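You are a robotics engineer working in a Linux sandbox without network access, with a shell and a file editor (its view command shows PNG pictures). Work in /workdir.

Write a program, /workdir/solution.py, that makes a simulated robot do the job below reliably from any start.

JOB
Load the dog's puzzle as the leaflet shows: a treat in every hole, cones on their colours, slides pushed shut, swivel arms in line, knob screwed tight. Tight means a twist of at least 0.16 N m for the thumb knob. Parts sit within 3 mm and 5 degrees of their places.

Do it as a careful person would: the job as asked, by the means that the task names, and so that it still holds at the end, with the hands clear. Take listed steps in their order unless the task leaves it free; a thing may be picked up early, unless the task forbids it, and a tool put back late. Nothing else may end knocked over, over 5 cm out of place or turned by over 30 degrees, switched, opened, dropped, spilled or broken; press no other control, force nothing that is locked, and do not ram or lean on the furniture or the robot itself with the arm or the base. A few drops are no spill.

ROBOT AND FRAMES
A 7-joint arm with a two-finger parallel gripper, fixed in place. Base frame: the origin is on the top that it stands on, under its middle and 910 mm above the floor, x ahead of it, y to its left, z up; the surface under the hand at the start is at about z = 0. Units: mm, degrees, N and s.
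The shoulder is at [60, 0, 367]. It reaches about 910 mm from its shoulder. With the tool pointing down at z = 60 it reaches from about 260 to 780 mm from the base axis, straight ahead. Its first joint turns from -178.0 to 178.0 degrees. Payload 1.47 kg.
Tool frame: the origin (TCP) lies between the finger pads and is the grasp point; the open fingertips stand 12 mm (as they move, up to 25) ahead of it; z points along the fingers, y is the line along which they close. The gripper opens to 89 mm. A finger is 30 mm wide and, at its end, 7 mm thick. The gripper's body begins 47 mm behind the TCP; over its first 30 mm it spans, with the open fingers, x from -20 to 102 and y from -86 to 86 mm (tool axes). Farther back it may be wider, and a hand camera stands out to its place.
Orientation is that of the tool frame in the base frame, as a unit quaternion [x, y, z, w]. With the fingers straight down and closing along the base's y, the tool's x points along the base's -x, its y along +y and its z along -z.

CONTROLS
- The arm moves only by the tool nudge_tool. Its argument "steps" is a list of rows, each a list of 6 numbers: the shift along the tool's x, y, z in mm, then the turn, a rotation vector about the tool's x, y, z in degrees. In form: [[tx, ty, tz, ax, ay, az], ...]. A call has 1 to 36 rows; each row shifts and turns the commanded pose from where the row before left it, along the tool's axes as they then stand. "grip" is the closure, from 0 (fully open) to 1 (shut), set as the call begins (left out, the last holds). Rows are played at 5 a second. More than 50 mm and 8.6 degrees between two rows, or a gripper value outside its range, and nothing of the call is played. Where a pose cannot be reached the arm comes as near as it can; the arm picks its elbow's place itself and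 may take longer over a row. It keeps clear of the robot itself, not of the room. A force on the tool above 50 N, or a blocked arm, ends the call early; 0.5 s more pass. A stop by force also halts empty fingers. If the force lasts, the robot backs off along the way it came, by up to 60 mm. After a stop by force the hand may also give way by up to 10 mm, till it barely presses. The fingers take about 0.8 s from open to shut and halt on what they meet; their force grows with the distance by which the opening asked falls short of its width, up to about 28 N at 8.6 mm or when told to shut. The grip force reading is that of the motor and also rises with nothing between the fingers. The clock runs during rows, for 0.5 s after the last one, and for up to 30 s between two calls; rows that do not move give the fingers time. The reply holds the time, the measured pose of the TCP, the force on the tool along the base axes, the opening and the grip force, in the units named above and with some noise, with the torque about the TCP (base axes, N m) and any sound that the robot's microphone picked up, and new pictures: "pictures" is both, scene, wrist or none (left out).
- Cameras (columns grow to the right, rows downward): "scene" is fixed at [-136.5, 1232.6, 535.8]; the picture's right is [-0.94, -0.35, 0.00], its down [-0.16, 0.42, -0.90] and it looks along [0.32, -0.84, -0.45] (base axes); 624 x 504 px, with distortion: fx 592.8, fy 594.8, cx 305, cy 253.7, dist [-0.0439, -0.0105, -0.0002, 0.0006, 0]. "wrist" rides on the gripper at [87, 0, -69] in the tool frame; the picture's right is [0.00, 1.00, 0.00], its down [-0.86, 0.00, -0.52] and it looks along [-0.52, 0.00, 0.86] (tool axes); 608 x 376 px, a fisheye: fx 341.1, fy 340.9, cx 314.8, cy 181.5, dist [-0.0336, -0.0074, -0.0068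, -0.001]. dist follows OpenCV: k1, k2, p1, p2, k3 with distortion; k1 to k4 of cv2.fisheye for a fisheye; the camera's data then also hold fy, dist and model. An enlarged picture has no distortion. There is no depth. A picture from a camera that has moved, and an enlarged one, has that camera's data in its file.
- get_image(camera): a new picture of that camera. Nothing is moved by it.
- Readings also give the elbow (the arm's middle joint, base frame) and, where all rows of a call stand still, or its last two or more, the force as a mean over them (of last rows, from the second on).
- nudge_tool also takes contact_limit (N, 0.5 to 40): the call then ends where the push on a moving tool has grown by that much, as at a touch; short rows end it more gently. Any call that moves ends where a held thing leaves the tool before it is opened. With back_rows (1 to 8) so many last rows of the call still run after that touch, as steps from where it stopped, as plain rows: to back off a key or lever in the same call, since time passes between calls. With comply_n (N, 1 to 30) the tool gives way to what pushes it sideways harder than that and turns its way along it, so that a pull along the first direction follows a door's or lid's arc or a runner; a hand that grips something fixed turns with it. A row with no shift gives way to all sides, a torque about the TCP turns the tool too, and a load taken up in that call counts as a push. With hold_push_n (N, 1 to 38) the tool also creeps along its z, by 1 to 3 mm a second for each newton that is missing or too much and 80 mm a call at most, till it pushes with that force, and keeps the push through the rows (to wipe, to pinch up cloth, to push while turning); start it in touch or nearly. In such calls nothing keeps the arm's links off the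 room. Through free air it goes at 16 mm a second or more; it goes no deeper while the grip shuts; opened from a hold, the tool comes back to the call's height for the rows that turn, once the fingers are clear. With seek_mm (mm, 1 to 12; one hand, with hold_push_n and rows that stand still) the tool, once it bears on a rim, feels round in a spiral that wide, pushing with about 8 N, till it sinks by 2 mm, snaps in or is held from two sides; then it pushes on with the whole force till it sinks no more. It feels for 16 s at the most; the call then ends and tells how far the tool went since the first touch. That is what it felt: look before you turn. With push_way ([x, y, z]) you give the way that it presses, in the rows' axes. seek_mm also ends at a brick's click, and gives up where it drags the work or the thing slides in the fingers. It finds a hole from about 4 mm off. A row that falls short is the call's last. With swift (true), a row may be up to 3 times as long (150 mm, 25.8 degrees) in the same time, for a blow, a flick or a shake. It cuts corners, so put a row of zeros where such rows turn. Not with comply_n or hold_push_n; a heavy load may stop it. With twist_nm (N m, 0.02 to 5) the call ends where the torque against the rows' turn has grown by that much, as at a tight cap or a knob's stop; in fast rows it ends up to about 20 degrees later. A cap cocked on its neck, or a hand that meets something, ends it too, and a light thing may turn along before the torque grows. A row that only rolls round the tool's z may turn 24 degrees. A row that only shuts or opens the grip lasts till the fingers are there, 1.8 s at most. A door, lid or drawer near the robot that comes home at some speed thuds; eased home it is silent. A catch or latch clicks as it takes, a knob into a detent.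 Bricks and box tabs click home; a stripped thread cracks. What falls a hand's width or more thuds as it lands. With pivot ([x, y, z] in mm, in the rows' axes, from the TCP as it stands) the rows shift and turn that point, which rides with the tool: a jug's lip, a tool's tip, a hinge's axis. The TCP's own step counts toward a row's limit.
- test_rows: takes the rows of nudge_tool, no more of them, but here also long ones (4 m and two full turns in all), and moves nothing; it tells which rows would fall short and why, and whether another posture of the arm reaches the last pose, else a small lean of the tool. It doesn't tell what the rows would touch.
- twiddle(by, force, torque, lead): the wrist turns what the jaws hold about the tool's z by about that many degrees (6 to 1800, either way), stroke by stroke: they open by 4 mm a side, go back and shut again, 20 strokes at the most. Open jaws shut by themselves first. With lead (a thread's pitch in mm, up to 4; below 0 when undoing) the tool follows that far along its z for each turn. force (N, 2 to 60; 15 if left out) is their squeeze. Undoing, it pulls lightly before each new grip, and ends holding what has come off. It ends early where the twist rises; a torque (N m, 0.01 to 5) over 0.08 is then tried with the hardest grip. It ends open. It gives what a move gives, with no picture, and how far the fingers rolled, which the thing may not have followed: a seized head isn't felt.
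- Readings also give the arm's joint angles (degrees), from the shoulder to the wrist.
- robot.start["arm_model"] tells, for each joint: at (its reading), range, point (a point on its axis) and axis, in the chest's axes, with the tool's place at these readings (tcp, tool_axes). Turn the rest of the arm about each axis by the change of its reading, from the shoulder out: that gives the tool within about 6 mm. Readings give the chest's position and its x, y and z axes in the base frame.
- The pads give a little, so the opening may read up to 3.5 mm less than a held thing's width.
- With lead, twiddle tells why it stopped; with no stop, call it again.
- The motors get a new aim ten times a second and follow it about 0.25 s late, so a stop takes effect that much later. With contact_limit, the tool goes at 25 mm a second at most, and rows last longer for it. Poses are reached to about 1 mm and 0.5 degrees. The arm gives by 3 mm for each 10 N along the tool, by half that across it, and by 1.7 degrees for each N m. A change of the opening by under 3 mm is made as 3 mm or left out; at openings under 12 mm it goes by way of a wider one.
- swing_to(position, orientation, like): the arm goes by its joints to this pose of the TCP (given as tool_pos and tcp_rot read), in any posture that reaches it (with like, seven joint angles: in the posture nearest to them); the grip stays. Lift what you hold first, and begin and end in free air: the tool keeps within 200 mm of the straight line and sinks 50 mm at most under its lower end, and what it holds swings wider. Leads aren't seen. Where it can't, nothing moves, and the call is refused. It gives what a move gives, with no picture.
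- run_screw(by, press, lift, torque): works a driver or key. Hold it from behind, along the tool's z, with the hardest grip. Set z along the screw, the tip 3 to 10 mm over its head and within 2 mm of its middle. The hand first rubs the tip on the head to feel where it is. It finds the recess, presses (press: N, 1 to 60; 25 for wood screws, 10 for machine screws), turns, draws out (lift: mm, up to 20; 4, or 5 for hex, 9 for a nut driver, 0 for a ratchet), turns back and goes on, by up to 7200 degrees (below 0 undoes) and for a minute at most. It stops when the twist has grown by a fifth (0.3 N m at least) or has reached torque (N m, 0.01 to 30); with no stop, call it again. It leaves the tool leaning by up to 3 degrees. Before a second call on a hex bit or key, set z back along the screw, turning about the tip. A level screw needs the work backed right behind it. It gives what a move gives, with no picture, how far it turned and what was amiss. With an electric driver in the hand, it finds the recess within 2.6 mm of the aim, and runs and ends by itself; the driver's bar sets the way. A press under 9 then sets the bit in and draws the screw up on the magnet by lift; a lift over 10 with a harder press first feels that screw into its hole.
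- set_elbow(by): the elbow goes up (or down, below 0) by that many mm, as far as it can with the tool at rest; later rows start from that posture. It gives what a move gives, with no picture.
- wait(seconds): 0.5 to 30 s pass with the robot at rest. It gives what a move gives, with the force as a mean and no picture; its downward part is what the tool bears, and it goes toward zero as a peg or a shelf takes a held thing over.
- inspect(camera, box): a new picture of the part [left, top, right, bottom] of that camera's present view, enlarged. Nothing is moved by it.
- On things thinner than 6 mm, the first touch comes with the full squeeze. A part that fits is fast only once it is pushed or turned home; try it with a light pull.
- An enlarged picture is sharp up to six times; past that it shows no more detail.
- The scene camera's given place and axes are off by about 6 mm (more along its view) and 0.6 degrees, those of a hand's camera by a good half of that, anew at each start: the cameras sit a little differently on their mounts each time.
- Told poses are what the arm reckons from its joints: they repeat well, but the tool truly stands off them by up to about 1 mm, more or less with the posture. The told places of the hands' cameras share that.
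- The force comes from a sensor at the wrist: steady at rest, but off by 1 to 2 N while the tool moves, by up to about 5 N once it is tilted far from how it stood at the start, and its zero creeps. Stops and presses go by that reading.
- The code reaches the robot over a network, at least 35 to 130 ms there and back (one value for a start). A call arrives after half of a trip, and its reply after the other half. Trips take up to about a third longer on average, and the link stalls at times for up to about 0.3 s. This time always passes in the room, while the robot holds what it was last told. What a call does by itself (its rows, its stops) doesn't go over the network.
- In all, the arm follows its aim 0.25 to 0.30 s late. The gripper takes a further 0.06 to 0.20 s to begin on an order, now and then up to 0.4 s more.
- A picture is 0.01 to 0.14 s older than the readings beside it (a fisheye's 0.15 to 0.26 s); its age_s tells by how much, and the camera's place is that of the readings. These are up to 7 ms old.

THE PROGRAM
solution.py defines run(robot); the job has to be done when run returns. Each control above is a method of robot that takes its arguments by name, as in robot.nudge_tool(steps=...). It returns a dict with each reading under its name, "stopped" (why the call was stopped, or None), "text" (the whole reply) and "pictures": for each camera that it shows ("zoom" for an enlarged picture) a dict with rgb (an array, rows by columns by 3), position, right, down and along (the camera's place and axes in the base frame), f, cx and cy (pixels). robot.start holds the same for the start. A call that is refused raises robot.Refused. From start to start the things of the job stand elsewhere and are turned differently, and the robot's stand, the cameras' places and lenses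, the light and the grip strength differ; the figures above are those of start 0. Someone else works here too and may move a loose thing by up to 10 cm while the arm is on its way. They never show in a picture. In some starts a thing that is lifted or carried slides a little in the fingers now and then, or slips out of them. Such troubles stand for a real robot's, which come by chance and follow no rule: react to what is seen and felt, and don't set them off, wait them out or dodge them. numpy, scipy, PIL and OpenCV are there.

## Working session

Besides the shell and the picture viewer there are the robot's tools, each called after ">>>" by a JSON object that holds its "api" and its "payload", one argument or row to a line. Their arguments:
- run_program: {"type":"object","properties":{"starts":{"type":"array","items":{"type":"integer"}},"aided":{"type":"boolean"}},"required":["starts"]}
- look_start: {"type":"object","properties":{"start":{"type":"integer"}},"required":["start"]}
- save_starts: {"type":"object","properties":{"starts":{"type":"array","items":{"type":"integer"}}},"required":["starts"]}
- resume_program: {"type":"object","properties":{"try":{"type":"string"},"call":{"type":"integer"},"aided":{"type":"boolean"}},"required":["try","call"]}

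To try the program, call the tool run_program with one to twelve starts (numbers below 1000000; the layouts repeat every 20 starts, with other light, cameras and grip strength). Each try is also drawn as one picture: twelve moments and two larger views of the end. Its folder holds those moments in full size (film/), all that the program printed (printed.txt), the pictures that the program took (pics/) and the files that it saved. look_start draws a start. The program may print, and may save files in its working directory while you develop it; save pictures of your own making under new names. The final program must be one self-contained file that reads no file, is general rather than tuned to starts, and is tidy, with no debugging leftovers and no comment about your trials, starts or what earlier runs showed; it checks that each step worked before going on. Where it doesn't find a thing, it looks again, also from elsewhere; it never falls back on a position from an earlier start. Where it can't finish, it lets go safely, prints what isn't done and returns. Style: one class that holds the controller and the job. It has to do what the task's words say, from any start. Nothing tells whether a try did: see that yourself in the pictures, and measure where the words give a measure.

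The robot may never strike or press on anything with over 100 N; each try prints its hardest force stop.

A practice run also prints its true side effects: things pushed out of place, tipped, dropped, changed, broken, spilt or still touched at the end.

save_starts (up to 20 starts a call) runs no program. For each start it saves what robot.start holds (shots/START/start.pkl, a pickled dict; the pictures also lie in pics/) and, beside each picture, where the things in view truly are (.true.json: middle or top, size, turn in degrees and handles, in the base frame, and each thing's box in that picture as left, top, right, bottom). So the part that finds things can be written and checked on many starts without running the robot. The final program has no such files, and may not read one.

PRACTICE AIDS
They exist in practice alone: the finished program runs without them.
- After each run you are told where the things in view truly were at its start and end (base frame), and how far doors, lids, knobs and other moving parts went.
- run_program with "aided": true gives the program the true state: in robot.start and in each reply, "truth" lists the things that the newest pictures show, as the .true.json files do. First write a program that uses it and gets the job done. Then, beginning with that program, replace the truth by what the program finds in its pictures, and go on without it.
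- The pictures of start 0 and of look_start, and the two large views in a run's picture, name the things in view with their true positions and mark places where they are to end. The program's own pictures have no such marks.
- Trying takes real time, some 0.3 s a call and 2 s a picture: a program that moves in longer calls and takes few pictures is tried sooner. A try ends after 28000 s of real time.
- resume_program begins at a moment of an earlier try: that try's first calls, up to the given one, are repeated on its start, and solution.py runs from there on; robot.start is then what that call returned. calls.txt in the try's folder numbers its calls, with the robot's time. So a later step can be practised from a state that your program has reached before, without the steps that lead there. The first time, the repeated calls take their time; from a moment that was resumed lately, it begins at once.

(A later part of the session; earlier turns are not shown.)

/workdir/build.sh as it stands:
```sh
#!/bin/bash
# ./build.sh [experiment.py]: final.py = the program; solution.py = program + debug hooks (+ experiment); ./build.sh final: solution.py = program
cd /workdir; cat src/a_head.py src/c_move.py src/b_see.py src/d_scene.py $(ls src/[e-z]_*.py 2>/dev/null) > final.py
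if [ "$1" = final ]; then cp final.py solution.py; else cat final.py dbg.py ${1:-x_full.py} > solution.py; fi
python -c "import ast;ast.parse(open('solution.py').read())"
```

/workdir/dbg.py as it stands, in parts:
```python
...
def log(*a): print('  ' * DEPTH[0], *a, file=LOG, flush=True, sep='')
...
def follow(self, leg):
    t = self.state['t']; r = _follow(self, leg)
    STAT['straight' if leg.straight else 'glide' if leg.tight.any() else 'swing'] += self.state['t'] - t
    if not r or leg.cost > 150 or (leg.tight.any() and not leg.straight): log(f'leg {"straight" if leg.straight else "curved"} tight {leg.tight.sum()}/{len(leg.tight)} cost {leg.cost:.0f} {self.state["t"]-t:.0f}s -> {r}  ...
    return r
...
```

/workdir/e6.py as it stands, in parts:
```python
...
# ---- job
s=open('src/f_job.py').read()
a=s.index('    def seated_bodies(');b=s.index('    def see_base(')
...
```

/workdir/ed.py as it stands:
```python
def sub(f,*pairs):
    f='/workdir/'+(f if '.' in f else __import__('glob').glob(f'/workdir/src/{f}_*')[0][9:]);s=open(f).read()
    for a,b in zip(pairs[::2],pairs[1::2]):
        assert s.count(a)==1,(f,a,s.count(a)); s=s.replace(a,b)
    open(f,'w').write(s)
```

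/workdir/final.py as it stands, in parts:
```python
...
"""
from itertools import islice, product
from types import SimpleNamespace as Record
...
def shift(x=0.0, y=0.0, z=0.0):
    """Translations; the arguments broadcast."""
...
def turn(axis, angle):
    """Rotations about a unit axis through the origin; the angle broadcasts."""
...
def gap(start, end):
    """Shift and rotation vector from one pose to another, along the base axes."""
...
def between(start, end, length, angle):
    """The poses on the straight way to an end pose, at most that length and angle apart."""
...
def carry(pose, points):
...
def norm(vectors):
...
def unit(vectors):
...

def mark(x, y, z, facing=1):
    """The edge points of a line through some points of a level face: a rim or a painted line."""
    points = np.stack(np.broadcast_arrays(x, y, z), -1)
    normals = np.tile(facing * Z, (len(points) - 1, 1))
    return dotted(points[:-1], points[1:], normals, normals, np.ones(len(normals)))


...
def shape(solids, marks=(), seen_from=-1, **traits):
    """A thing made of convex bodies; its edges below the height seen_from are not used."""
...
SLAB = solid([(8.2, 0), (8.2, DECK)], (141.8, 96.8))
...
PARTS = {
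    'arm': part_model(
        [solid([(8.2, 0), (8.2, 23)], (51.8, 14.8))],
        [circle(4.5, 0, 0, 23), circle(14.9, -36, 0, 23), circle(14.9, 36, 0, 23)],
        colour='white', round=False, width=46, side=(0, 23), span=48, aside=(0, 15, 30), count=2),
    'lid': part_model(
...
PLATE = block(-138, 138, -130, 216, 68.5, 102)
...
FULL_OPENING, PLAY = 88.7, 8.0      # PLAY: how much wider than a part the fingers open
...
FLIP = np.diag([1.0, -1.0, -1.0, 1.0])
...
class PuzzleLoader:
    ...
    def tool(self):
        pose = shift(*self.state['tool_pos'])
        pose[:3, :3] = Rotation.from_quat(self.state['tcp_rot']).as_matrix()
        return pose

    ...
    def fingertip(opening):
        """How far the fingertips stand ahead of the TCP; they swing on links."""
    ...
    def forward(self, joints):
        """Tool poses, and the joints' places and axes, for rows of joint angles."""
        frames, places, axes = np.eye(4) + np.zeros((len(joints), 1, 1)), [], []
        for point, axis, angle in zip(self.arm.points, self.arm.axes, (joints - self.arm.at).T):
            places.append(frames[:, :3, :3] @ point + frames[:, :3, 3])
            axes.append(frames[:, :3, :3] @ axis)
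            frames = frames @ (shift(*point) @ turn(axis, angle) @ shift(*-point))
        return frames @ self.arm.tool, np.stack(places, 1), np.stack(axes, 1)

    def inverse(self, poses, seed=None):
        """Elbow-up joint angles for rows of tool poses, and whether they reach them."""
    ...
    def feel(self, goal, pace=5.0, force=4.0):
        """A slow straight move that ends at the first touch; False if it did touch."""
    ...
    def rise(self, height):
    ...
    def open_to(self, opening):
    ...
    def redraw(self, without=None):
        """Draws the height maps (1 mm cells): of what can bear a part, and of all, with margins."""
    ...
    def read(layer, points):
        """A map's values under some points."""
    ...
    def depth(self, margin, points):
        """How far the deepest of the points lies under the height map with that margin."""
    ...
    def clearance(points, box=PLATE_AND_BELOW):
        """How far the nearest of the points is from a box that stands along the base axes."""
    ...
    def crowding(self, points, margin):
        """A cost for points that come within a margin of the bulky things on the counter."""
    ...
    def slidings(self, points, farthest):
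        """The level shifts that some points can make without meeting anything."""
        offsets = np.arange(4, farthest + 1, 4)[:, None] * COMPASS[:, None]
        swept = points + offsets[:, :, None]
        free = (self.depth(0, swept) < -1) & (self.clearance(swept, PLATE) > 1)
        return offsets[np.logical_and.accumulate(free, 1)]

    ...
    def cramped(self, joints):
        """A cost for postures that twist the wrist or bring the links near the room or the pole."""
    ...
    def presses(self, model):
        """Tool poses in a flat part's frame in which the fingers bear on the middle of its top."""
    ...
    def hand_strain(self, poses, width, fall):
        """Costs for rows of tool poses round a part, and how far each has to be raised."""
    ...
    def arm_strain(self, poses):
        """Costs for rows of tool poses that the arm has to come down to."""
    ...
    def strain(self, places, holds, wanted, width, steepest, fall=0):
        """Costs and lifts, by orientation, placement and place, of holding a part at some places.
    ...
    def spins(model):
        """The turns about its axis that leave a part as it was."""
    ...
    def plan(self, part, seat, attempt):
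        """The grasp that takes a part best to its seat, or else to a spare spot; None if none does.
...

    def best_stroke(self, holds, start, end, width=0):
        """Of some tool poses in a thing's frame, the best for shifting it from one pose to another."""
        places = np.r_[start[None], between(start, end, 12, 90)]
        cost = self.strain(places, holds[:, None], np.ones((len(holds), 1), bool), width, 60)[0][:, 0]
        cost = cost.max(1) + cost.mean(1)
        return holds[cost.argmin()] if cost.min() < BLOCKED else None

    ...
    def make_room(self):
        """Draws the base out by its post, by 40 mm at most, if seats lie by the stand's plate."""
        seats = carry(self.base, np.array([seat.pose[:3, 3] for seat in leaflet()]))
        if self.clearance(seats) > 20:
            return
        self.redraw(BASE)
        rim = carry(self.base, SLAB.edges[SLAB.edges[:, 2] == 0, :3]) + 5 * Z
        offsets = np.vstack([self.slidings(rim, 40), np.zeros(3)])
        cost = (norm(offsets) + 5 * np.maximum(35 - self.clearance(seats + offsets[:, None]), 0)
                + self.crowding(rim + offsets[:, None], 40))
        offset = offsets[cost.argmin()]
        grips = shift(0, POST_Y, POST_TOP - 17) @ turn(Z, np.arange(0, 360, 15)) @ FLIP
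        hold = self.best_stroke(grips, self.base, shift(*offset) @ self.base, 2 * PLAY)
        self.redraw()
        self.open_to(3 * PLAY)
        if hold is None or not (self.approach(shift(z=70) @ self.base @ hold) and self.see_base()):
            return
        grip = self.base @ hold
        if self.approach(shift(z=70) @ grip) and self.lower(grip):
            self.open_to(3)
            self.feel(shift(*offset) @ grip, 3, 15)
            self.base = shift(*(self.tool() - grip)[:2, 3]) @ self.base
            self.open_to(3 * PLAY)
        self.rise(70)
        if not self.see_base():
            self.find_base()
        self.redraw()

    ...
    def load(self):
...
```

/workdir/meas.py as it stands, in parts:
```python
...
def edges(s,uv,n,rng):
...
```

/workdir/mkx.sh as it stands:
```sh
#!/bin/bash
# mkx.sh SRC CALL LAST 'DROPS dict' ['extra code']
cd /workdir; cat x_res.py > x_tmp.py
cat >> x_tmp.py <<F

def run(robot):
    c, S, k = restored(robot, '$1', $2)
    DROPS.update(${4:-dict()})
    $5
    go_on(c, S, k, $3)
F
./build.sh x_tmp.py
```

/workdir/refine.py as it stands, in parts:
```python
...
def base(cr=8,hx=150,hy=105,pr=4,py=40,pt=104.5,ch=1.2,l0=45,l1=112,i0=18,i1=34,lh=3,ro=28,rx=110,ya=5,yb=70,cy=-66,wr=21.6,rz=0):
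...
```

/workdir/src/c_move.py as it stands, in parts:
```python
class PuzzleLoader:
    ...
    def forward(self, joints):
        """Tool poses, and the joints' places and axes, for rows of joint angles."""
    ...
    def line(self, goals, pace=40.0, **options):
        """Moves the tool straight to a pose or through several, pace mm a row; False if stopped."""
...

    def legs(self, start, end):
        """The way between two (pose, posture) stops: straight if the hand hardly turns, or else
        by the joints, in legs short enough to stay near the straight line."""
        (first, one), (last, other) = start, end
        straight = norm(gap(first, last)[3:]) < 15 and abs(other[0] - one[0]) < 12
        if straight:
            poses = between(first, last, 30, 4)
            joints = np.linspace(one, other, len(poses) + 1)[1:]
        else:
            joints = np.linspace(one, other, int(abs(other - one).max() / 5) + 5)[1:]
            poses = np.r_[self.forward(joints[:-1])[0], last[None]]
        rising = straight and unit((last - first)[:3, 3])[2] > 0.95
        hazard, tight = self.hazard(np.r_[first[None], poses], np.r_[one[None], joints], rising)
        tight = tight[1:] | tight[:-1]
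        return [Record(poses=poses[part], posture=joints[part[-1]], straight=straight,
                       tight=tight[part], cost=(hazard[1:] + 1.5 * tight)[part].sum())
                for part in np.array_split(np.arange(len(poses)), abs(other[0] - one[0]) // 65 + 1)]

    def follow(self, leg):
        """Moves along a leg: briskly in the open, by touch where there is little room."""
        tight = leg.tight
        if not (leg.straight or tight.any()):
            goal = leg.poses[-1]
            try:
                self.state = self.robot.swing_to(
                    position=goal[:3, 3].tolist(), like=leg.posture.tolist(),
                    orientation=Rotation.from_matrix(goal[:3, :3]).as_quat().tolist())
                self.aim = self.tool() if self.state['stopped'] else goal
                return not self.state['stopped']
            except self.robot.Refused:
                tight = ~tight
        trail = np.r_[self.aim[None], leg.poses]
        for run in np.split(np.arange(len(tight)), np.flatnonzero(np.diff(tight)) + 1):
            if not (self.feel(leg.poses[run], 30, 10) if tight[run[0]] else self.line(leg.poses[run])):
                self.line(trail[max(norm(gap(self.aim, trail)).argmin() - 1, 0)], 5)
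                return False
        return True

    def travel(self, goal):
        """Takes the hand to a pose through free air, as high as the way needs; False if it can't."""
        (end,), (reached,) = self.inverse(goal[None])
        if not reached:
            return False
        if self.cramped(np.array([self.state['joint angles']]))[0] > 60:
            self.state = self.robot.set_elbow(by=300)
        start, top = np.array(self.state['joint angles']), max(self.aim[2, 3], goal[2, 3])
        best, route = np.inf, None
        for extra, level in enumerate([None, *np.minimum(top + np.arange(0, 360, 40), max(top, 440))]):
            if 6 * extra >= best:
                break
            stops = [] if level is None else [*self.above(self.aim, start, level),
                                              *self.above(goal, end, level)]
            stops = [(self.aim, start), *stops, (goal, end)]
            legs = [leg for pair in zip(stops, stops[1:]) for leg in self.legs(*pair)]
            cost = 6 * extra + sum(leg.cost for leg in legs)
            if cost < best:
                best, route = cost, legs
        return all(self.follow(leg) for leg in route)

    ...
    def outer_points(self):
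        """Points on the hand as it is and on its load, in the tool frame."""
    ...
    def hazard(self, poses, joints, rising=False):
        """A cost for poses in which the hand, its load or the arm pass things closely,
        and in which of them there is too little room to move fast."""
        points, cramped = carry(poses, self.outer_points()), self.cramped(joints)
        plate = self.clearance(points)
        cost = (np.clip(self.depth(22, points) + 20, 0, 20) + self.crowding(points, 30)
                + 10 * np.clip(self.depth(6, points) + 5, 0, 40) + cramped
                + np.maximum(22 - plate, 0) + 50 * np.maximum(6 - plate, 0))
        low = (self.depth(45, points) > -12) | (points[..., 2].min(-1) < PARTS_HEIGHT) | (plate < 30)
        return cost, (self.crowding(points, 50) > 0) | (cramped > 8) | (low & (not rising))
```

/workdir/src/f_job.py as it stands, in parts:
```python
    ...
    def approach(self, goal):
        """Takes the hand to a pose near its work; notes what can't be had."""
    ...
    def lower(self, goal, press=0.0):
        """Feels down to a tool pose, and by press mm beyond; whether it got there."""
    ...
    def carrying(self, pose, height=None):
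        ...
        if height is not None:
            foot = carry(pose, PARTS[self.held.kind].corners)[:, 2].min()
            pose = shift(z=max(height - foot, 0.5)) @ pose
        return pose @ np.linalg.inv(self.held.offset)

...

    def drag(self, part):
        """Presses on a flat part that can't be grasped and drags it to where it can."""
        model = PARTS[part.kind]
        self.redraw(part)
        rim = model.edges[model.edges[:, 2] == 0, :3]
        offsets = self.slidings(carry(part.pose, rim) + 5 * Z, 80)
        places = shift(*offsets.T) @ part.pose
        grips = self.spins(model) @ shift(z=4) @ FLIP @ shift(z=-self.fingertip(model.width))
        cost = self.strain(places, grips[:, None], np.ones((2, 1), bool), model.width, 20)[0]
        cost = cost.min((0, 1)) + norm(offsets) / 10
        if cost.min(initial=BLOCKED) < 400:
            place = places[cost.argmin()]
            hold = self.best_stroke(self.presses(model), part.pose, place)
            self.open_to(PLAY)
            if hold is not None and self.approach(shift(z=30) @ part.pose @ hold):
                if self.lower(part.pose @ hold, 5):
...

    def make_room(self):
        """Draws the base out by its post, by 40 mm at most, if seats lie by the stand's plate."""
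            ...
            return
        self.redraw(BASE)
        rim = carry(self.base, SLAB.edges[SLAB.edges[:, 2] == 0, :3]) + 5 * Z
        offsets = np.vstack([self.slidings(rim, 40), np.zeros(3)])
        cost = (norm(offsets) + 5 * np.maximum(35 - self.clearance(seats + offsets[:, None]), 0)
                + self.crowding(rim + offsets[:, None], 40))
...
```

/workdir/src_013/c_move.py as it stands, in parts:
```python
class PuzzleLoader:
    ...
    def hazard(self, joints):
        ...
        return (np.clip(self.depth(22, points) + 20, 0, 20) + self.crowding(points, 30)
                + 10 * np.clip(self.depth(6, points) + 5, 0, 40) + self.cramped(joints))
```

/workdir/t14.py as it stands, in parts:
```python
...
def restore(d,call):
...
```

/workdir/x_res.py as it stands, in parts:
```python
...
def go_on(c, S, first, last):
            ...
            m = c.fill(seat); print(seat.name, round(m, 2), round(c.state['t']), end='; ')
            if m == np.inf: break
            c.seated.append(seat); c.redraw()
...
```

>>> {"api": "resume_program", "payload": {
  "try": "019_start8",
  "call": 69
}}

```text
start 8: the program ran to its end; ended at 284 s after 113 calls; force stops 0; side effects: none; picture: runs/021_start8/film.png
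truly, at the start (base frame, mm): dog puzzle base middle [236.0, -116.0, 52.0], turned -136.0 degrees; dog treat middle [537.0, 405.0, 8.0], turned -24.0 degrees; dog treat middle [463.0, 287.0, 8.0], turned 164.0 degrees; dog treat middle [499.0, 223.0, 18.0], turned 161.0 degrees; dog treat middle [373.0, 46.0, 8.0], turned 149.0 degrees; dog treat middle [440.0, -27.0, 8.0], turned -122.0 degrees; dog treat middle [152.0, 97.0, 8.0], turned 22.0 degrees; dog treat middle [296.0, 120.0, 8.0], turned 102.0 degrees; dog treat middle [656.0, 107.0, 18.0], turned 90.0 degrees; dog treat middle [644.0, 265.0, 8.0], turned -97.0 degrees; dog treat middle [421.0, 74.0, 8.0], turned 99.0 degrees; red cone middle [730.0, 27.0, 25.0], turned 46.0 degrees; yellow cone middle [303.0, 231.0, 25.0], turned 55.0 degrees; green cone middle [500.0, -77.0, 25.0], turned 43.0 degrees; blue cone middle [694.0, 151.0, 35.0], turned -80.0 degrees; slide cover middle [-31.0, -410.0, 24.0], turned -175.0 degrees
truly, at the end (base frame, mm): dog puzzle base middle [270.0, -119.0, 52.0], turned -129.0 degrees; dog treat middle [537.0, 405.0, 8.0], turned -24.0 degrees; dog treat middle [463.0, 287.0, 8.0], turned 164.0 degrees; dog treat middle [499.0, 223.0, 18.0], turned 161.0 degrees; dog treat middle [269.0, -17.0, 15.0], turned 61.0 degrees; dog treat middle [440.0, -27.0, 8.0], turned -122.0 degrees; dog treat middle [152.0, 97.0, 8.0], turned 22.0 degrees; dog treat middle [296.0, 120.0, 8.0], turned 102.0 degrees; dog treat middle [656.0, 107.0, 18.0], turned 90.0 degrees; dog treat middle [644.0, 265.0, 8.0], turned -97.0 degrees; dog treat middle [169.0, -142.0, 15.0], turned 45.0 degrees; red cone middle [730.0, 27.0, 25.0], turned 46.0 degrees; yellow cone middle [303.0,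 231.0, 25.0], turned 55.0 degrees; green cone middle [500.0, -77.0, 25.0], turned 43.0 degrees; blue cone middle [694.0, 151.0, 35.0], turned -80.0 degrees; slide cover middle [-31.0, -410.0, 24.0], turned -175.0 degrees
treat under the left slide 0.74 226; treat under the right slide 0.4 275;
```

```bash
cd /workdir && sed -n 1,22p runs/021_start8/log.txt | cut -c1-200; grep -E "plan|misfit|see_seat" runs/021_start8/log.txt | cut -c1-220; ./mkx.sh 019_start3 679 15
```

```text
>make_room  @115.2 #0
  best_stroke arr(24, 4, 4) <[ 236.3 -115.7    0.1] y-136.6 t0.1> <[ 276.3 -115.7    0.1] y-136.6 t0.1> 16.00 -> <[ 0.  40.  87.2] y105.0 t0.0> (0.1)
  . #1 nudge_tool g=0.73 [246.8, -63.6, 263.9] F[0.2, -0.5, -0.7] w23.6 0.2N   
  leg curved tight 2/9 cost 35 5s -> True <[246.8 -63.6 440. ] y-103.7 t24.9>
  leg curved tight 11/16 cost 1893 9s -> True <[ 318.9 -183.9  440. ] y-31.6 t0.1>
  fit see_base [v1] 0.93 d[-0.7 -0.3  0.   0.   0.   0. ]
  see_base  -> True (0.1)
  lower <[ 263.1 -145.1   87.3] y-31.6 t0.0> -> True (0.0)
  . #15 nudge_tool g=0.97 [262.7, -145.5, 86.4] F[2.0, 0.3, -2.3] w8.0 22.0N   
  . #17 nudge_tool g=0.73 [302.9, -145.8, 87.4] F[0.1, 0.4, -0.2] w23.6 0.0N   
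  fit see_base [v2] 0.26 d[-0.4 -0.1 -1.7 -0.  -0.   0.4]
  see_base  -> False (0.1)
  >find_base  @156.4 #20
    leg curved tight 11/18 cost 49 11s -> True <[ 303.1 -145.1  420. ] y-31.6 t0.0>
    fit find_base [v3,v4,v5] 0.76 d[0.3 1.  0.4 0.  0.  1.3]
  <find_base -> None (1.2)
<make_room -> None (1.8)
>fill treat under the left slide @176.2 #31
  >study {kind=treat pose=<[373.3  45.5   0.3] y-2.4 t0.5> merit=2.06} @176.2 #31
    measure {kind=treat pose=<[373.3  45.5   0.3] y-2.4 t0.5> merit=2.06} [v7,v9] -> 0.94 (0.2)
  <study -> {kind=treat pose=<[373.1  45.2   0.5] y-2.7 t0.0> merit=2.00} (3.1)
  plan {kind=treat pose=<[373.1  45.2   0.5] y-2.7 t0.0> merit=2.00} treat under the left slide 0 -> {cost=38.31 hold=<[-3.6  0.  32.8] y0.0 t10.0> direct=True} (0.8)
  plan {kind=treat pose=<[373.1  45.2   0.5] y-2.7 t0.0> merit=2.00} treat under the left slide 0 -> {cost=38.31 hold=<[-3.6  0.  32.8] y0.0 t10.0> direct=True} (0.8)
  >misfit treat under the left slide @224.5 #65
    fit see_seat [v15] 0.89 d[ 0.9 -1.2 -1.8 -0.3 -0.9  0. ]
    see_seat treat under the left slide -> [ 0.9 -1.2 -1.8 -0.3 -0.9  0. ] (0.1)
  <misfit -> 0.74 (0.1)
  plan {kind=treat pose=<[420.5  73.1   0.8] y-2.5 t0.0> merit=2.00} treat under the right slide 0 -> {cost=40.60 hold=<[ 3.6  0.  31.6] y0.0 t20.0> direct=True} (1.9)
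  >misfit treat under the right slide @273.9 #103
    fit see_seat [v25] 0.91 d[ 1.1 -1.9 -0.9 -0.1 -0.3  0. ]
    see_seat treat under the right slide -> [ 1.1 -1.9 -0.9 -0.1 -0.3  0. ] (0.1)
  <misfit -> 0.40 (0.1)
```

>>> {"api": "resume_program", "payload": {
  "try": "019_start3",
  "call": 679
}}

```text
start 3: the program ran to its end; ended at 1244 s after 129 calls; force stops 0; side effects: none; picture: runs/022_start3/film.png
truly, at the start (base frame, mm): dog puzzle base middle [220.0, 235.0, 52.0], turned -90.0 degrees; dog treat middle [124.0, 651.0, 18.0], turned 93.0 degrees; dog treat middle [33.0, 531.0, 8.0], turned -110.0 degrees; dog treat middle [228.0, 448.0, 8.0], turned -18.0 degrees; dog treat middle [134.0, 596.0, 18.0], turned 1.0 degrees; dog treat middle [338.0, 517.0, 8.0], turned -22.0 degrees; dog treat middle [427.0, 645.0, 8.0], turned 28.0 degrees; dog treat middle [365.0, 699.0, 18.0], turned 136.0 degrees; dog treat middle [-14.0, 647.0, 8.0], turned -115.0 degrees; dog treat middle [132.0, 723.0, 18.0], turned 87.0 degrees; dog treat middle [398.0, 357.0, 8.0], turned -80.0 degrees; red cone middle [117.0, 451.0, 25.0], turned -95.0 degrees; yellow cone middle [331.0, 448.0, 25.0], turned 27.0 degrees; green cone middle [13.0, 398.0, 25.0], turned 115.0 degrees; blue cone middle [282.0, 672.0, 35.0], turned 111.0 degrees; slide cover middle [407.0, 24.0, 14.0], turned 79.0 degrees
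truly, at the end (base frame, mm): dog puzzle base middle [220.0, 235.0, 52.0], turned -90.0 degrees; dog treat middle [124.0, 651.0, 18.0], turned 93.0 degrees; dog treat middle [260.0, 271.0, 46.0], turned -100.0 degrees; dog treat middle [-14.0, 647.0, 8.0], turned -115.0 degrees; red cone middle [226.0, 345.0, 49.0], turned -166.0 degrees; yellow cone middle [290.0, 345.0, 49.0], turned 27.0 degrees; green cone middle [290.0, 125.0, 49.0], turned 40.0 degrees; blue cone middle [225.0, 125.0, 49.0], turned -167.0 degrees; slide cover middle [155.0, 316.0, 40.0], turned 90.0 degrees; slide cover middle [155.0, 154.0, 40.0], turned -90.0 degrees; swivel arm middle [160.0, -20.0, 22.0], turned -89.0 degrees; swivel arm middle [260.0, 235.0, 46.0], turned 90.0 degrees; swivel cover middle [356.0, -59.0, 16.0], turned 175.0 degrees; thumb knob middle [246.0, -9.0, 22.0], turned -59.0 degrees
upper swivel arm inf 1235;
```

```bash
cd /workdir && grep -vE "^\s+\. #|leg " runs/022_start3/log.txt | cut -c1-200 | head -24; python - <<'E'
import pickle,gzip,glob,numpy as np
P=pickle.load(gzip.open(sorted(glob.glob('runs/022_start3/p*.pkl'))[0]))
for p in P['loose']: print(p['kind'],p['pose'][:3,3].round(),round(p['merit'],2))
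E
```

```text
>fill upper swivel arm @1023.4 #0
  >study {kind=arm pose=<[160.2 -20.9  10. ] y91.0 t0.0> merit=2.00} @1023.4 #0
    measure {kind=arm pose=<[160.2 -20.9  10. ] y91.0 t0.0> merit=2.00} [v2,v4] -> 0.94 (0.2)
  <study -> {kind=arm pose=<[160.1 -20.9  10.1] y91.0 t0.0> merit=2.00} (5.0)
  plan {kind=arm pose=<[160.1 -20.9  10.1] y91.0 t0.0> merit=2.00} upper swivel arm 0 -> None (0.3)
  >drag {kind=arm pose=<[160.1 -20.9  10.1] y91.0 t0.0> merit=2.00} @1036.9 #10
  <drag -> None (0.2)
  >study {kind=arm pose=<[160.1 -20.9  10.1] y91.0 t0.0> merit=2.00} @1036.9 #10
    measure {kind=arm pose=<[160.1 -20.9  10.1] y91.0 t0.0> merit=2.00} [v6,v8] -> 1.00 (0.2)
  <study -> {kind=arm pose=<[160.5 -20.9   9.8] y91.0 t0.0> merit=2.00} (4.5)
  plan {kind=arm pose=<[160.5 -20.9   9.8] y91.0 t0.0> merit=2.00} upper swivel arm 1 -> None (0.3)
  >drag {kind=arm pose=<[160.5 -20.9   9.8] y91.0 t0.0> merit=2.00} @1055.4 #20
  <drag -> None (0.2)
  >study {kind=arm pose=<[160.5 -20.9   9.8] y91.0 t0.0> merit=2.00} @1055.4 #20
    measure {kind=arm pose=<[160.5 -20.9   9.8] y91.0 t0.0> merit=2.00} [v10,v12] -> 0.94 (0.2)
  <study -> {kind=arm pose=<[160.3 -21.1  10. ] y91.0 t0.0> merit=2.00} (5.4)
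  plan {kind=arm pose=<[160.3 -21.1  10. ] y91.0 t0.0> merit=2.00} upper swivel arm 2 -> None (0.3)
  >drag {kind=arm pose=<[160.3 -21.1  10. ] y91.0 t0.0> merit=2.00} @1076.4 #33
  <drag -> None (0.2)
  >study {kind=arm pose=<[160.3 -21.1  10. ] y91.0 t0.0> merit=2.00} @1076.4 #33
    measure {kind=arm pose=<[160.3 -21.1  10. ] y91.0 t0.0> merit=2.00} [v14,v16] -> 1.00 (0.2)
  <study -> {kind=arm pose=<[160.5 -20.8   9.9] y91.0 t0.0> merit=2.00} (4.4)
  plan {kind=arm pose=<[160.5 -20.8   9.9] y91.0 t0.0> merit=2.00} upper swivel arm 3 -> None (0.3)
  >drag {kind=arm pose=<[160.5 -20.8   9.9] y91.0 t0.0> merit=2.00} @1094.5 #43
arm [160. -21.  10.] 2.0
lid [357. -59.  10.] 2.16
treat [-13. 646.   0.] 1.87
treat [125. 651.  10.] 1.87
knob [247.  -8.  10.] 1.66
arm [-155.  449.    2.] 0.96
arm [-149.  752.   -1.] 1.01
arm [172. 410.   1.] 1.15
arm [-146.  566.    1.] 0.97
lid [  60. -214.    0.] 1.02
lid [ 56. 695.  -0.] 1.13
lid [ 47. 460.  -2.] 1.12
lid [ 44. 581.   1.] 0.96
lid [  89. -177.    0.] 1.09
knob [152.  58.  -0.] 1.09
knob [150. -99.  10.] 0.96
knob [267. 103.  34.] 1.01
```

```bash
cd /workdir && cat > t36.py <<'E'
from t14 import *
c,part,seat=restore('runs/022_start3',10);self=c
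model = PARTS[part.kind]
self.redraw(part)
rim = model.edges[model.edges[:, 2] == 0, :3]
offsets = self.slidings(carry(part.pose, rim) + 5 * Z, 80)
print(len(offsets),self.depth(0,carry(part.pose, rim) + 5 * Z),self.clearance(carry(part.pose, rim) + 5 * Z,PLATE))
places = shift(*offsets.T) @ part.pose
grips = self.spins(model) @ shift(z=4) @ FLIP @ shift(z=-self.fingertip(model.width))
cost = self.strain(places, grips[:, None], np.ones((2, 1), bool), model.width, 20)[0].min((0,1))
for i in np.argsort(cost)[:8]: print(offsets[i],cost[i])
print([(o[:2].round().tolist()) for o in offsets if norm(o)>79])
P=places[norm(offsets)>70][:6]
for p in P:
    g=p@grips;print(p[:2,3].round(),c.hand_strain(g,46,0)[0].round(),c.arm_strain(g).round(),c.inverse(g)[0][:,3].round())
E
python t36.py
```

```text
245 -5.079635872902507 53.42036412709749
[4. 0. 0.] 10000.0
[32.  0.  0.] 10000.0
[40.  0.  0.] 10000.0
[3.86 1.04 0.  ] 10000.0
[48.  0.  0.] 10000.0
[44.  0.  0.] 10000.0
[36.  0.  0.] 10000.0
[46.36 12.42  0.  ] 10000.0
[[-0.0, -80.0], [21.0, -77.0], [40.0, -69.0], [57.0, -57.0]]
[160. -93.] [10277. 10277.] [10031. 10030.] [179. 179.]
[160. -97.] [10157. 10157.] [10031. 10030.] [179. 179.]
[ 160. -101.] [10157. 10157.] [10031. 10030.] [179. 179.]
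[179. -90.] [10127. 10127.] [10031. 10031.] [179. 179.]
[180. -94.] [10127. 10127.] [10031. 10031.] [179. 179.]
[181. -98.] [10127. 10127.] [10031. 10030.] [179. 179.]
```

```bash
cd /workdir && python - <<'E'
from ed import sub
s=open('src/f_job.py').read()
a=s.index('    def drag(');b=s.index('    def make_room(')
s=s[:a]+'''    def drag(self, part):
        """Presses on a flat part that can't be grasped and drags it to where it can."""
        self.redraw(part)
        place = self.roomier(part)
        hold = self.best_stroke(self.presses(PARTS[part.kind]), part.pose, place)
        self.redraw()
        self.open_to(PLAY)
        if hold is not None and self.approach(shift(z=30) @ part.pose @ hold):
            if self.lower(part.pose @ hold, 5):
                self.feel(shift(*(place - part.pose)[:3, 3]) @ self.aim, 4, 12)
                part.pose = shift(*(self.tool() - part.pose @ hold)[:2, 3]) @ part.pose
            self.rise(40)

'''+s[b:]
open('src/f_job.py','w').write(s)
sub('e','''    def best_stroke(''','''    def roomier(self, part):
        """The best pose for grasping it that a flat part can be dragged to."""
        model = PARTS[part.kind]
        offsets = self.slidings(carry(part.pose, foot(model)), 120)[::2]
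        places = shift(*offsets.T) @ part.pose
        pitch = np.array([[-40], [-20], [0], [20], [40]])
        grips = (shift(model.aside[::2], 0, 3 + 15 * abs(np.sin(np.radians(pitch)))) @ turn(Y, pitch)
                 @ FLIP @ shift(z=-self.fingertip(model.width)))
        grips = np.vstack([spin @ grips for spin in self.spins(model)])
        cost = self.strain(places, grips, np.ones(grips.shape[:2], bool), model.width, 50)[0]
        return places[(cost.min((0, 1)) + norm(offsets) / 10).argmin()]

    def best_stroke(''')
sub('f','''        rim = carry(self.base, SLAB.edges[SLAB.edges[:, 2] == 0, :3]) + 5 * Z
        offsets = np.vstack([self.slidings(rim, 40), np.zeros(3)])
''','''        rim = carry(self.base, foot(SLAB))
        offsets = self.slidings(rim, 36)
''')
sub('c','''        return offsets[np.logical_and.accumulate(free, 1)]''','''        return np.vstack([np.zeros(3), offsets[np.logical_and.accumulate(free, 1)]])''')
sub('a','''def mark(x, y''','''def foot(body):
    """Points round the foot of a body, a little above what it stands on."""
    return body.edges[body.edges[:, 2] == 0, :3] + 5 * Z


def mark(x, y''')
E
sed -i 's/foot = carry(pose, PARTS\[self.held.kind\].corners)\[:, 2\].min()/lowest = carry(pose, PARTS[self.held.kind].corners)[:, 2].min()/; s/max(height - foot, 0.5)/max(height - lowest, 0.5)/' src/f_job.py; ./build.sh
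cat > t36.py <<'E'
from t14 import *
c,part,seat=restore('runs/022_start3',10)
c.redraw(part);t=time.time();p=c.roomier(part);print(p[:3,3],time.time()-t)
h=c.best_stroke(c.presses(PARTS['arm']),part.pose,p);print(h,time.time()-t)
part.pose=p;pl=c.plan(part,seat,0);print(pl and (pl.cost,pl.direct))
E
python t36.py
```

```text
[219.53 -80.29  10.08] 0.6182458400726318
[[  0.63  -0.41   0.66  -3.96]
 [ -0.75  -0.53   0.38 -13.5 ]
 [  0.2   -0.74  -0.64  50.2 ]
 [  0.     0.     0.     1.  ]] 4.242990970611572
(np.float64(13.960242597837114), True)
```

```bash
cd /workdir && python - <<'E'
from ed import sub
sub('f','''                + self.crowding(rim + offsets[:, None], 40))''','''                + abs(offsets @ self.base[:3, 0]) / 2 + self.crowding(rim + offsets[:, None], 40))''')
from t14 import *
c,part,seat=restore('runs/019_start8',80)
for n in range(11,19):
    s=pickle.load(open(f'runs/019_start8/v{n:03d}.pkl','rb'));c.state=s['state'];j=np.array([s['state']['joint angles']])
    print(n,s['state']['tool_pos'],j[0],c.cramped(j),c.inverse(c.tool()[None])[0][0].round())
E
./mkx.sh 019_start3 679 15
```

```text
Traceback (most recent call last):
  File "<stdin>", line 4, in <module>
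  File "/workdir/t14.py", line 5, in restore
    c=setup(G,d);f=[x for x in sorted(glob.glob(d+'/p*.pkl')) if int(x[-8:-4])<=call][-1];P=pickle.load(gzip.open(f))
                   ~~~~~~~~~~~~~~~~~~~~~~~~~~~~~~~~~~~~~~~~~~~~~~~~~~~~~~~~~~~~~~~~~~^^^^
IndexError: list index out of range
```

>>> {"api": "resume_program", "payload": {
  "try": "019_start3",
  "call": 679
}}

```text
start 3: the program ran to its end; ended at 1136 s after 69 calls; force stops 0; side effects: none; picture: runs/023_start3/film.png
truly, at the start (base frame, mm): dog puzzle base middle [220.0, 235.0, 52.0], turned -90.0 degrees; dog treat middle [124.0, 651.0, 18.0], turned 93.0 degrees; dog treat middle [33.0, 531.0, 8.0], turned -110.0 degrees; dog treat middle [228.0, 448.0, 8.0], turned -18.0 degrees; dog treat middle [134.0, 596.0, 18.0], turned 1.0 degrees; dog treat middle [338.0, 517.0, 8.0], turned -22.0 degrees; dog treat middle [427.0, 645.0, 8.0], turned 28.0 degrees; dog treat middle [365.0, 699.0, 18.0], turned 136.0 degrees; dog treat middle [-14.0, 647.0, 8.0], turned -115.0 degrees; dog treat middle [132.0, 723.0, 18.0], turned 87.0 degrees; dog treat middle [398.0, 357.0, 8.0], turned -80.0 degrees; red cone middle [117.0, 451.0, 25.0], turned -95.0 degrees; yellow cone middle [331.0, 448.0, 25.0], turned 27.0 degrees; green cone middle [13.0, 398.0, 25.0], turned 115.0 degrees; blue cone middle [282.0, 672.0, 35.0], turned 111.0 degrees; slide cover middle [407.0, 24.0, 14.0], turned 79.0 degrees
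truly, at the end (base frame, mm): dog puzzle base middle [220.0, 235.0, 52.0], turned -90.0 degrees; dog treat middle [124.0, 651.0, 18.0], turned 93.0 degrees; dog treat middle [-14.0, 647.0, 8.0], turned -115.0 degrees; red cone middle [226.0, 345.0, 49.0], turned -166.0 degrees; yellow cone middle [290.0, 345.0, 49.0], turned 27.0 degrees; green cone middle [290.0, 125.0, 49.0], turned 40.0 degrees; blue cone middle [225.0, 125.0, 49.0], turned -167.0 degrees; slide cover middle [155.0, 316.0, 40.0], turned 90.0 degrees; slide cover middle [155.0, 154.0, 40.0], turned -90.0 degrees; swivel arm middle [261.0, 235.0, 69.0], turned -90.0 degrees; swivel arm middle [260.0, 235.0, 46.0], turned 90.0 degrees; swivel cover middle [356.0, -59.0, 16.0], turned 175.0 degrees; thumb knob middle [246.0, -9.0, 22.0], turned -59.0 degrees; dog puzzle leaflet middle [593.0, 350.0, 133.0], turned -79.0 degrees
upper swivel arm 0.2 1128;
```

```bash
cd /workdir && sed -n 5,22p runs/023_start3/log.txt | cut -c1-200; python - <<'E'
from t14 import *
c,part,seat=restore('runs/019_start8',120)
for n in range(11,19):
    s=pickle.load(open(f'runs/019_start8/v{n:03d}.pkl','rb'));c.state=s['state'];j=np.array([s['state']['joint angles']])
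    print(n,s['state']['tool_pos'],j[0],c.cramped(j),c.inverse(c.tool()[None])[0][0].round())
E
```

```text
  plan {kind=arm pose=<[160.  -20.8  10. ] y91.0 t0.0> merit=2.00} upper swivel arm 0 -> None (0.3)
  >drag {kind=arm pose=<[160.  -20.8  10. ] y91.0 t0.0> merit=2.00} @1036.3 #10
    best_stroke arr(1464, 4, 4) <[160.  -20.8  10. ] y91.0 t0.0> <[216.5 -77.4  10. ] y91.0 t0.0> -> <[ -4.  -13.5  50.2] y-50.2 t130.0> (3.4)
    . #11 nudge_tool g=0.91 [135.0, -156.5, 188.7] F[0.2, 0.9, -0.6] w7.9 0.1N   
    . #17 nudge_tool g=-1.00 [173.5, -25.1, 57.6] F[0.4, 0.1, 1.7] w7.6 0.0N stopped in row 9: the force on the tool changed by as much as was asked; the commanded pose now lies on the ro  
    lower <[173.5 -24.5  60.2] y40.8 t130.0> 5 -> True (0.0)
  <drag -> None (4.6)
  >study {kind=arm pose=<[216.7 -76.9  10. ] y91.0 t0.0> merit=2.00} @1069.6 #19
    measure {kind=arm pose=<[216.7 -76.9  10. ] y91.0 t0.0> merit=2.00} [v6,v8] -> 0.52 (0.5)
    measure {kind=arm pose=<[215.5 -76.   10.9] y98.2 t0.0> merit=2.00} [v8,v10] -> 1.00 (0.1)
  <study -> {kind=arm pose=<[213.7 -76.2  10.3] y100.1 t0.0> merit=2.00} (5.5)
  plan {kind=arm pose=<[213.7 -76.2  10.3] y100.1 t0.0> merit=2.00} upper swivel arm 1 -> {cost=11.72 hold=<[19.1  0.  33. ] y0.0 t10.0> direct=True} (0.3)
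  >pick {kind=arm pose=<[213.7 -76.2  10.3] y100.1 t0.0> merit=2.00} {cost=11.72 hold=<[19.1  0.  33. ] y0.0 t10.0> direct=True} @1085.2 #31
    . #32 nudge_tool g=0.39 [250.3, -62.5, 167.7] F[1.0, -1.4, -0.4] w54.4 0.2N   
    fit pick [v11] 1.00 d[-0.2  0.5 -0.2  0.   0.  -0. ]
    lower <[216.8 -94.5  43.1] y-79.9 t10.0> -> True (0.0)
    . #42 nudge_tool g=0.57 [216.7, -94.5, 43.1] F[0.4, 0.1, -0.5] w46.0 22.4N   
  <pick -> True (0.2)
11 [301.0, -160.7, 199.2] [-35.5 -23.2   2.  162.9   1.3  40.3 134.1] [0.] [-34. -23.   0. 163.   0.  40. 135.]
12 [301.0, -160.2, 197.7] [-19.  -23.8 -16.2 162.8 -10.1  40.6  52.7] [0.] [-34. -23.  -0. 163.  -0.  40.  45.]
13 [300.4, -160.5, 197.9] [ -4.2 -26.7 -32.7 162.5 -21.3  42.3 -29.3] [0.] [-34. -23.  -0. 163.  -0.  40. -45.]
14 [301.4, -161.0, 199.3] [ -31.6  -23.1   -2.4  162.8   -1.2   40.3 -134.1] [0.] [ -34.  -23.    0.  163.    0.   40. -135.]
15 [190.8, -147.6, 263.3] [ -87.   -53.    11.2  168.1   31.4   78.9 -127.7] [0.] [ -75.  -52.   -0.  169.   24.   74. -120.]
16 [322.8, -174.9, 245.3] [-109.   -35.8   69.9  139.6   30.9   73.8  -27.9] [0.] [-34. -11.  -0. 141.  -0.  65.   0.]
17 [246.5, -63.8, 264.1] [ -62.3 -104.3   62.4  165.4   46.2   95.5   50.5] [88.53] [  8. -52.   0. 169. -24.  75. 120.]
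18 [404.3, -41.1, 153.9] [-89.7 -73.5  84.9 153.8  88.3  76.2  94.7] [3.66] [ -7.  -6.  -0. 161.  15.  17. 139.]
```

```bash
cd /workdir && grep -n -B1 -A1 set_elbow runs/021_start8/calls.txt runs/023_start3/calls.txt | head; python - <<'E'
import pickle,glob,numpy as np
for d in sorted(glob.glob('runs/019*'))+['runs/021_start8']:
    J=np.array([pickle.load(open(f,'rb'))['state']['joint angles'] for f in sorted(glob.glob(d+'/v*.pkl'))])
    print(d,len(J),'|j3| q50,90,max',np.percentile(abs(J[:,2]),[50,90,100]).round(),'j2 min',J[:,1].min(),'n>45:',(abs(J[:,2])>45).sum())
print(J[:8])
E
```

```text
runs/021_start8/calls.txt-72-72 117.3 s nudge_tool
runs/021_start8/calls.txt:73:73 118.4 s set_elbow
runs/021_start8/calls.txt-74-74 120.5 s nudge_tool
runs/019_start11 302 |j3| q50,90,max [  3.  18. 112.] j2 min -52.4 n>45: 2
runs/019_start2 260 |j3| q50,90,max [ 5. 31. 48.] j2 min -51.8 n>45: 2
runs/019_start3 216 |j3| q50,90,max [ 4. 27. 50.] j2 min -68.4 n>45: 2
runs/019_start7 293 |j3| q50,90,max [ 3. 22. 44.] j2 min -39.4 n>45: 0
runs/019_start8 140 |j3| q50,90,max [ 7. 20. 90.] j2 min -104.3 n>45: 7
runs/019_start9 329 |j3| q50,90,max [  3.  21. 114.] j2 min -47.7 n>45: 4
runs/021_start8 27 |j3| q50,90,max [10. 36. 62.] j2 min -104.3 n>45: 3
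[[-6.230e+01 -1.043e+02  6.240e+01  1.654e+02  4.620e+01  9.550e+01
   5.050e+01]
 [-7.130e+01 -2.990e+01  4.540e+01  1.706e+02  3.630e+01  3.720e+01
  -2.860e+01]
 [-7.110e+01 -2.110e+01  4.670e+01  1.651e+02  2.840e+01  3.290e+01
  -1.910e+01]
 [-4.850e+01 -2.190e+01  0.000e+00  1.254e+02  1.000e-01  6.860e+01
  -1.000e-01]
 [-2.850e+01 -2.170e+01 -1.000e-01  1.251e+02  0.000e+00  6.870e+01
  -2.000e-01]
 [-8.300e+00 -2.170e+01 -3.000e-01  1.252e+02 -2.000e-01  6.870e+01
   1.000e-01]
 [-7.000e-01  3.600e+00  7.500e+00  1.438e+02  7.000e-01  4.270e+01
   6.200e+00]
 [-7.000e-01  3.600e+00  7.500e+00  1.438e+02  7.000e-01  4.270e+01
   6.200e+00]]
```

```bash
cd /workdir && python - <<'E'
from ed import sub
s=open('src/c_move.py').read()
a=s.index('    def legs(');b=s.index('    def travel(')
s=s[:a]+'''    def legs(self, start, end):
        """The way between two (pose, posture) stops: straight if the hand hardly turns, or else
        by the joints. Each leg is either open or tight, and short enough to stay near the line."""
        (first, one), (last, other) = start, end
        straight = norm(gap(first, last)[3:]) < 15 and (abs(other - one)[[0, 2]] < (12, 30)).all()
        if straight:
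            poses = between(first, last, 30, 4)
            joints = np.linspace(one, other, len(poses) + 1)[1:]
        else:
            joints = np.linspace(one, other, int(abs(other - one).max() / 5) + 5)[1:]
            poses = np.r_[self.forward(joints[:-1])[0], last[None]]
        rising = straight and unit((last - first)[:3, 3])[2] > 0.95
        hazard, tight = self.hazard(np.r_[first[None], poses], np.r_[one[None], joints], rising)
        tight = tight[1:] | tight[:-1]
        runs = np.split(np.arange(len(poses)), np.flatnonzero(np.diff(tight)) + 1)
        return [Record(poses=poses[part], posture=joints[part[-1]], straight=straight,
                       tight=tight[part[0]], cost=(hazard[1:] + 1.5 * tight)[part].sum())
                for run in runs for part in np.array_split(run, np.ptp(joints[run, 0]) // 62 + 1)]

    def follow(self, leg):
        """Moves along a leg: briskly in the open, by touch where there is little room."""
        joints = np.linspace(self.state['joint angles'], leg.posture, 14)[1:-1]
        if not (leg.straight or leg.tight or self.hazard(self.forward(joints)[0], joints)[1].any()):
            goal = leg.poses[-1]
            with suppress(self.robot.Refused):
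                self.state = self.robot.swing_to(
                    position=goal[:3, 3].tolist(), like=leg.posture.tolist(),
                    orientation=Rotation.from_matrix(goal[:3, :3]).as_quat().tolist())
                self.aim = self.tool() if self.state['stopped'] else goal
                return not self.state['stopped']
        trail = np.r_[self.aim[None], leg.poses]
        if self.line(leg.poses) if leg.straight and not leg.tight else self.feel(leg.poses, 30, 10):
            return True
        self.line(trail[max(norm(gap(self.aim, trail)).argmin() - 1, 0)], 5)
        return False

'''+s[b:]
open('src/c_move.py','w').write(s)
sub('c','''        if self.cramped(np.array([self.state['joint angles']]))[0] > 60:
            self.state = self.robot.set_elbow(by=300)
''','',
'''        points, cramped = carry(poses, self.outer_points()), self.cramped(joints)
''','''        points = carry(poses, self.outer_points())
''',''' + 5, 0, 40) + cramped
''',''' + 5, 0, 40) + self.cramped(joints)
''',''' > 0) | (cramped > 8) | (low''',''' > 0) | (low''')
sub('a','from itertools','from contextlib import suppress\nfrom itertools')
sub('dbg.py','''    if not r or leg.cost > 150 or (leg.tight.any() and not leg.straight): log(f'leg {"straight" if leg.straight else "curved"} tight {leg.tight.sum()}/{len(leg.tight)} cost''','''    if not r or leg.cost > 100: log(f'leg {"straight" if leg.straight else "curved"} tight {leg.tight}/{len(leg.poses)} cost''')
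E
grep ">fill" runs/019_start2/log.txt | cut -c7-70 | sed 's/treat under the/t/; s/@[0-9.]* //' | tr '\n' ';'; ./build.sh
```

```text
t blue cone #60;t green cone #99;t yellow cone #137;t red cone #178;t left slide #216;t right slide #253;left slide #352;right slide #405;blue cone #464;green cone #510;yellow cone #548;red cone #586;lower swivel arm #621;left treat in the lower arm #660;right treat in the lower arm #699;upper swivel arm #737;left treat in the upper arm #832;right treat in the upper arm #876;lid #911;knob #967;
```

```bash
cd /workdir && sed -i 's/            if m == np.inf: break/            if m == np.inf and seat.rim == POST_TOP: break/' x_res.py && ./mkx.sh 019_start2 60 19 '{0:[(1,1,85)],1:[(-60,-20,60)],2:[(6,3,50)],4:[(1,1,90)],5:[(-60,0,60)],6:[(1,1,85)],7:[(30,60,50)],8:[(1,1,85)],9:[(-50,-10,60)],10:[(4,3,18)],12:[(2,1,18)],13:[(1,1,65)],14:[(-15,0,50)],15:[(0,-45,20)],18:[(3,2,18)],19:[(2,2,18)]}'
```

```text
(no output)
```

>>> {"api": "resume_program", "payload": {
  "try": "019_start2",
  "call": 60
}}

```text
start 2: the program ran to its end; ended at 6059 s after 4504 calls; force stops 0; side effects: dp yellow on the floor; picture: runs/024_start2/film.png
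truly, at the start (base frame, mm): dog puzzle base middle [246.0, 91.0, 52.0], turned -94.0 degrees; dog treat middle [454.0, 262.0, 8.0], turned 23.0 degrees; dog treat middle [493.0, 519.0, 8.0], turned 90.0 degrees; dog treat middle [171.0, 501.0, 18.0], turned 83.0 degrees; dog treat middle [8.0, 362.0, 8.0], turned -39.0 degrees; dog treat middle [335.0, 548.0, 18.0], turned 3.0 degrees; dog treat middle [432.0, 313.0, 8.0], turned 100.0 degrees; dog treat middle [175.0, 598.0, 18.0], turned 71.0 degrees; dog treat middle [231.0, 659.0, 8.0], turned -21.0 degrees; dog treat middle [74.0, 266.0, 8.0], turned -12.0 degrees; dog treat middle [113.0, 394.0, 8.0], turned -133.0 degrees; red cone middle [393.0, 418.0, 35.0], turned 38.0 degrees; yellow cone middle [126.0, 305.0, 25.0], turned 88.0 degrees; green cone middle [311.0, 433.0, 35.0], turned 33.0 degrees; blue cone middle [459.0, 168.0, 25.0], turned 162.0 degrees; slide cover middle [466.0, -364.0, 14.0], turned 59.0 degrees
truly, at the end (base frame, mm): dog puzzle base middle [246.0, 89.0, 52.0], turned -94.0 degrees; dog treat middle [330.0, 304.0, 8.0], turned 147.0 degrees; dog treat middle [-9.0, 345.0, 8.0], turned -63.0 degrees; dog treat middle [324.0, 186.0, 30.0], turned 69.0 degrees; dog treat middle [320.0, 207.0, 35.0], turned -4.0 degrees; dog treat middle [323.0, 193.0, 48.0], turned 7.0 degrees; dog treat middle [183.0, 57.0, 37.0], turned -165.0 degrees; red cone middle [260.0, 198.0, 49.0], turned 1.0 degrees; yellow cone middle [-977.0, -42.0, -889.0], turned 106.0 degrees; green cone middle [309.0, -26.0, 49.0], turned -47.0 degrees; blue cone middle [242.0, -21.0, 53.0], turned 47.0 degrees; slide cover middle [187.0, 175.0, 40.0], turned 86.0 degrees; slide cover middle [181.0, 94.0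, 40.0], turned 86.0 degrees; swivel arm middle [272.0, -7.0, 57.0], turned 101.0 degrees; swivel arm middle [286.0, 86.0, 89.0], turned -94.0 degrees; swivel cover middle [446.0, -233.0, 12.0], turned 124.0 degrees
treat under the blue cone 0.5 146; treat under the green cone 0.27 316; treat under the yellow cone inf 1516; treat under the red cone 0.25 1626; treat under the left slide 0.41 1626; treat under the right slide 0.43 1940; left slide 0.73 2122; right slide inf 3375; blue cone 0.96 3440; green cone 0.12 3591; yellow cone inf 4660; red cone 0.27 4725; lower swivel arm inf 6043;
```

```bash
cd /workdir; python sum.py 024 330
```

```text
== 024_start2 slide 0.73 2122; right slide inf 3375; blue cone 0.96 3440; green cone 0.12 3591; yellow cone inf 4660; red cone 0.27 4725; lower swivel arm inf 6043;
  L1 t blue cone #0: THUD#24
  L24 t green cone #28: seat:v14=.36 seat:v14=.39 seat:v14=.36 seat:v14=.28 seat:v14=.30 seat:v14=.34 seat:v14=.40 seat:v16=.28 seat:v16=.25 seat:v16=.23 seat:v16=.24 seat:v16=.30 seat:v16=.26 seat:v16=.37 seat:v18=.28 seat:v18=.30 seat:v18=.35 seat:v18=.41 seat:v18=.39 seat:v18=.28 seat:v18=.37 MISFITinf LOOK THUD#129 lineup-
  L101 t yellow cone #132: seat:v39=.32 seat:v39=.34 seat:v39=.35 seat:v39=.25 seat:v39=.35 seat:v39=.26 seat:v39=.27 seat:v41=.27 seat:v41=.30 seat:v41=.38 seat:v41=.30 seat:v41=.32 seat:v41=.35 seat:v41=.42 seat:v43=.38 seat:v43=.45 seat:v43=.35 seat:v43=.27 seat:v43=.34 seat:v43=.40 seat:v43=.29 MISFITinf seat:v50=.52 seat:v50=.51 seat:v50=.38 seat:v50
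  L2304 t red cone #1100: seat:v375=.00 seat:v375=.00 seat:v375=.00 seat:v375=.00 seat:v375=.00 seat:v375=.00 seat:v375=.00 seat:v377=.30 seat:v377=.29 seat:v377=.29 seat:v377=.25 seat:v377=.27 seat:v377=.31 seat:v377=.29 seat:v379=.19 seat:v379=.27 seat:v379=.26 seat:v379=.28 seat:v379=.28 seat:v379=.35 seat:v379=.37 MISFITinf pick- seat:v386=.00 seat:v
  L2411 t left slide #1184: seat:v402=.00 seat:v402=.00 seat:v402=.00 seat:v402=.00 seat:v402=.55 seat:v402=.00
  L2425 t right slide #1186: seat:v404=.36 seat:v404=.29 seat:v404=.37 seat:v404=.28 seat:v404=.36 seat:v404=.30 seat:v404=.25 seat:v406=.27 seat:v406=.23 seat:v406=.24 seat:v406=.31 seat:v406=.27 seat:v406=.29 seat:v406=.33 seat:v408=.29 seat:v408=.21 seat:v408=.35 seat:v408=.17 seat:v408=.22 seat:v408=.32 seat:v408=.21 MISFITinf seat:v415=.36 seat:v415=.4
  L2663 left slide #1391: THUD#1419 seat:v477=.41 seat:v479=.37 seat:v481=.33 MISFITinf LOOK
  L2739 right slide #1511: seat:v505=.36 seat:v507=.44 seat:v509=.37 MISFITinf seat:v516=.42 seat:v518=.25 seat:v520=.43 MISFITinf LOOK low- seat:v543=.37 seat:v545=.36 seat:v547=.37 MISFITinf LOOK meas:v562=.79 low- low- low- seat:v573=.43 seat:v575=.39 seat:v577=.38 MISFITinf LOOK low- seat:v599=.39 seat:v601=.33 seat:v603=.41 MISFITinf LOOK meas:v618=.
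  L3288 blue cone #2438: seat:v776=.50 seat:v776=.40 seat:v776=.49 seat:v776=.51 seat:v776=.58 seat:v776=.48 seat:v776=.45 seat:v778=.33 seat:v778=.37 seat:v778=.27 seat:v778=.40 seat:v778=.52 seat:v778=.38 seat:v778=.39 seat:v780=.56 seat:v780=.45 seat:v780=.43 seat:v780=.61 seat:v780=.53 seat:v780=.54 seat:v780=.54
  L3337 green cone #2475: seat:v787=.30 seat:v787=.34 seat:v787=.18 seat:v787=.26 seat:v787=.27 seat:v787=.13 seat:v787=.29 seat:v789=.30 seat:v789=.19 seat:v789=.28 seat:v789=.18 seat:v789=.28 seat:v789=.30 seat:v789=.22 seat:v791=.49 seat:v791=.39 seat:v791=.45 seat:v791=.48 seat:v791=.44 seat:v791=.39 seat:v791=.49 MISFITinf LOOK
  L3420 yellow cone #2584: seat:v819=.39 seat:v819=.36 seat:v819=.52 seat:v819=.37 seat:v819=.40 seat:v819=.24 seat:v819=.32 seat:v821=.21 seat:v821=.27 seat:v821=.18 seat:v821=.13 seat:v821=.16 seat:v821=.23 seat:v821=.21 seat:v823=.36 seat:v823=.49 seat:v823=.39 seat:v823=.38 seat:v823=.35 seat:v823=.34 seat:v823=.41 MISFITinf LOOK noput lineup- noput a
  L4239 lower tarm #3452: seat:v1065=.36 seat:v1065=.36 seat:v1065=.35 seat:v1065=.20 seat:v1065=.14 seat:v1065=.17 seat:v1065=.14 seat:v1067=.34 seat:v1067=.22 seat:v1067=.21 seat:v1067=.22 seat:v1067=.23 seat:v1067=.15 seat:v1067=.18 seat:v1069=.44 seat:v1069=.31 seat:v1069=.39 seat:v1069=.16 seat:v1069=.20 seat:v1069=.14 seat:v1069=.19 MISFITinf LOOK 
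```

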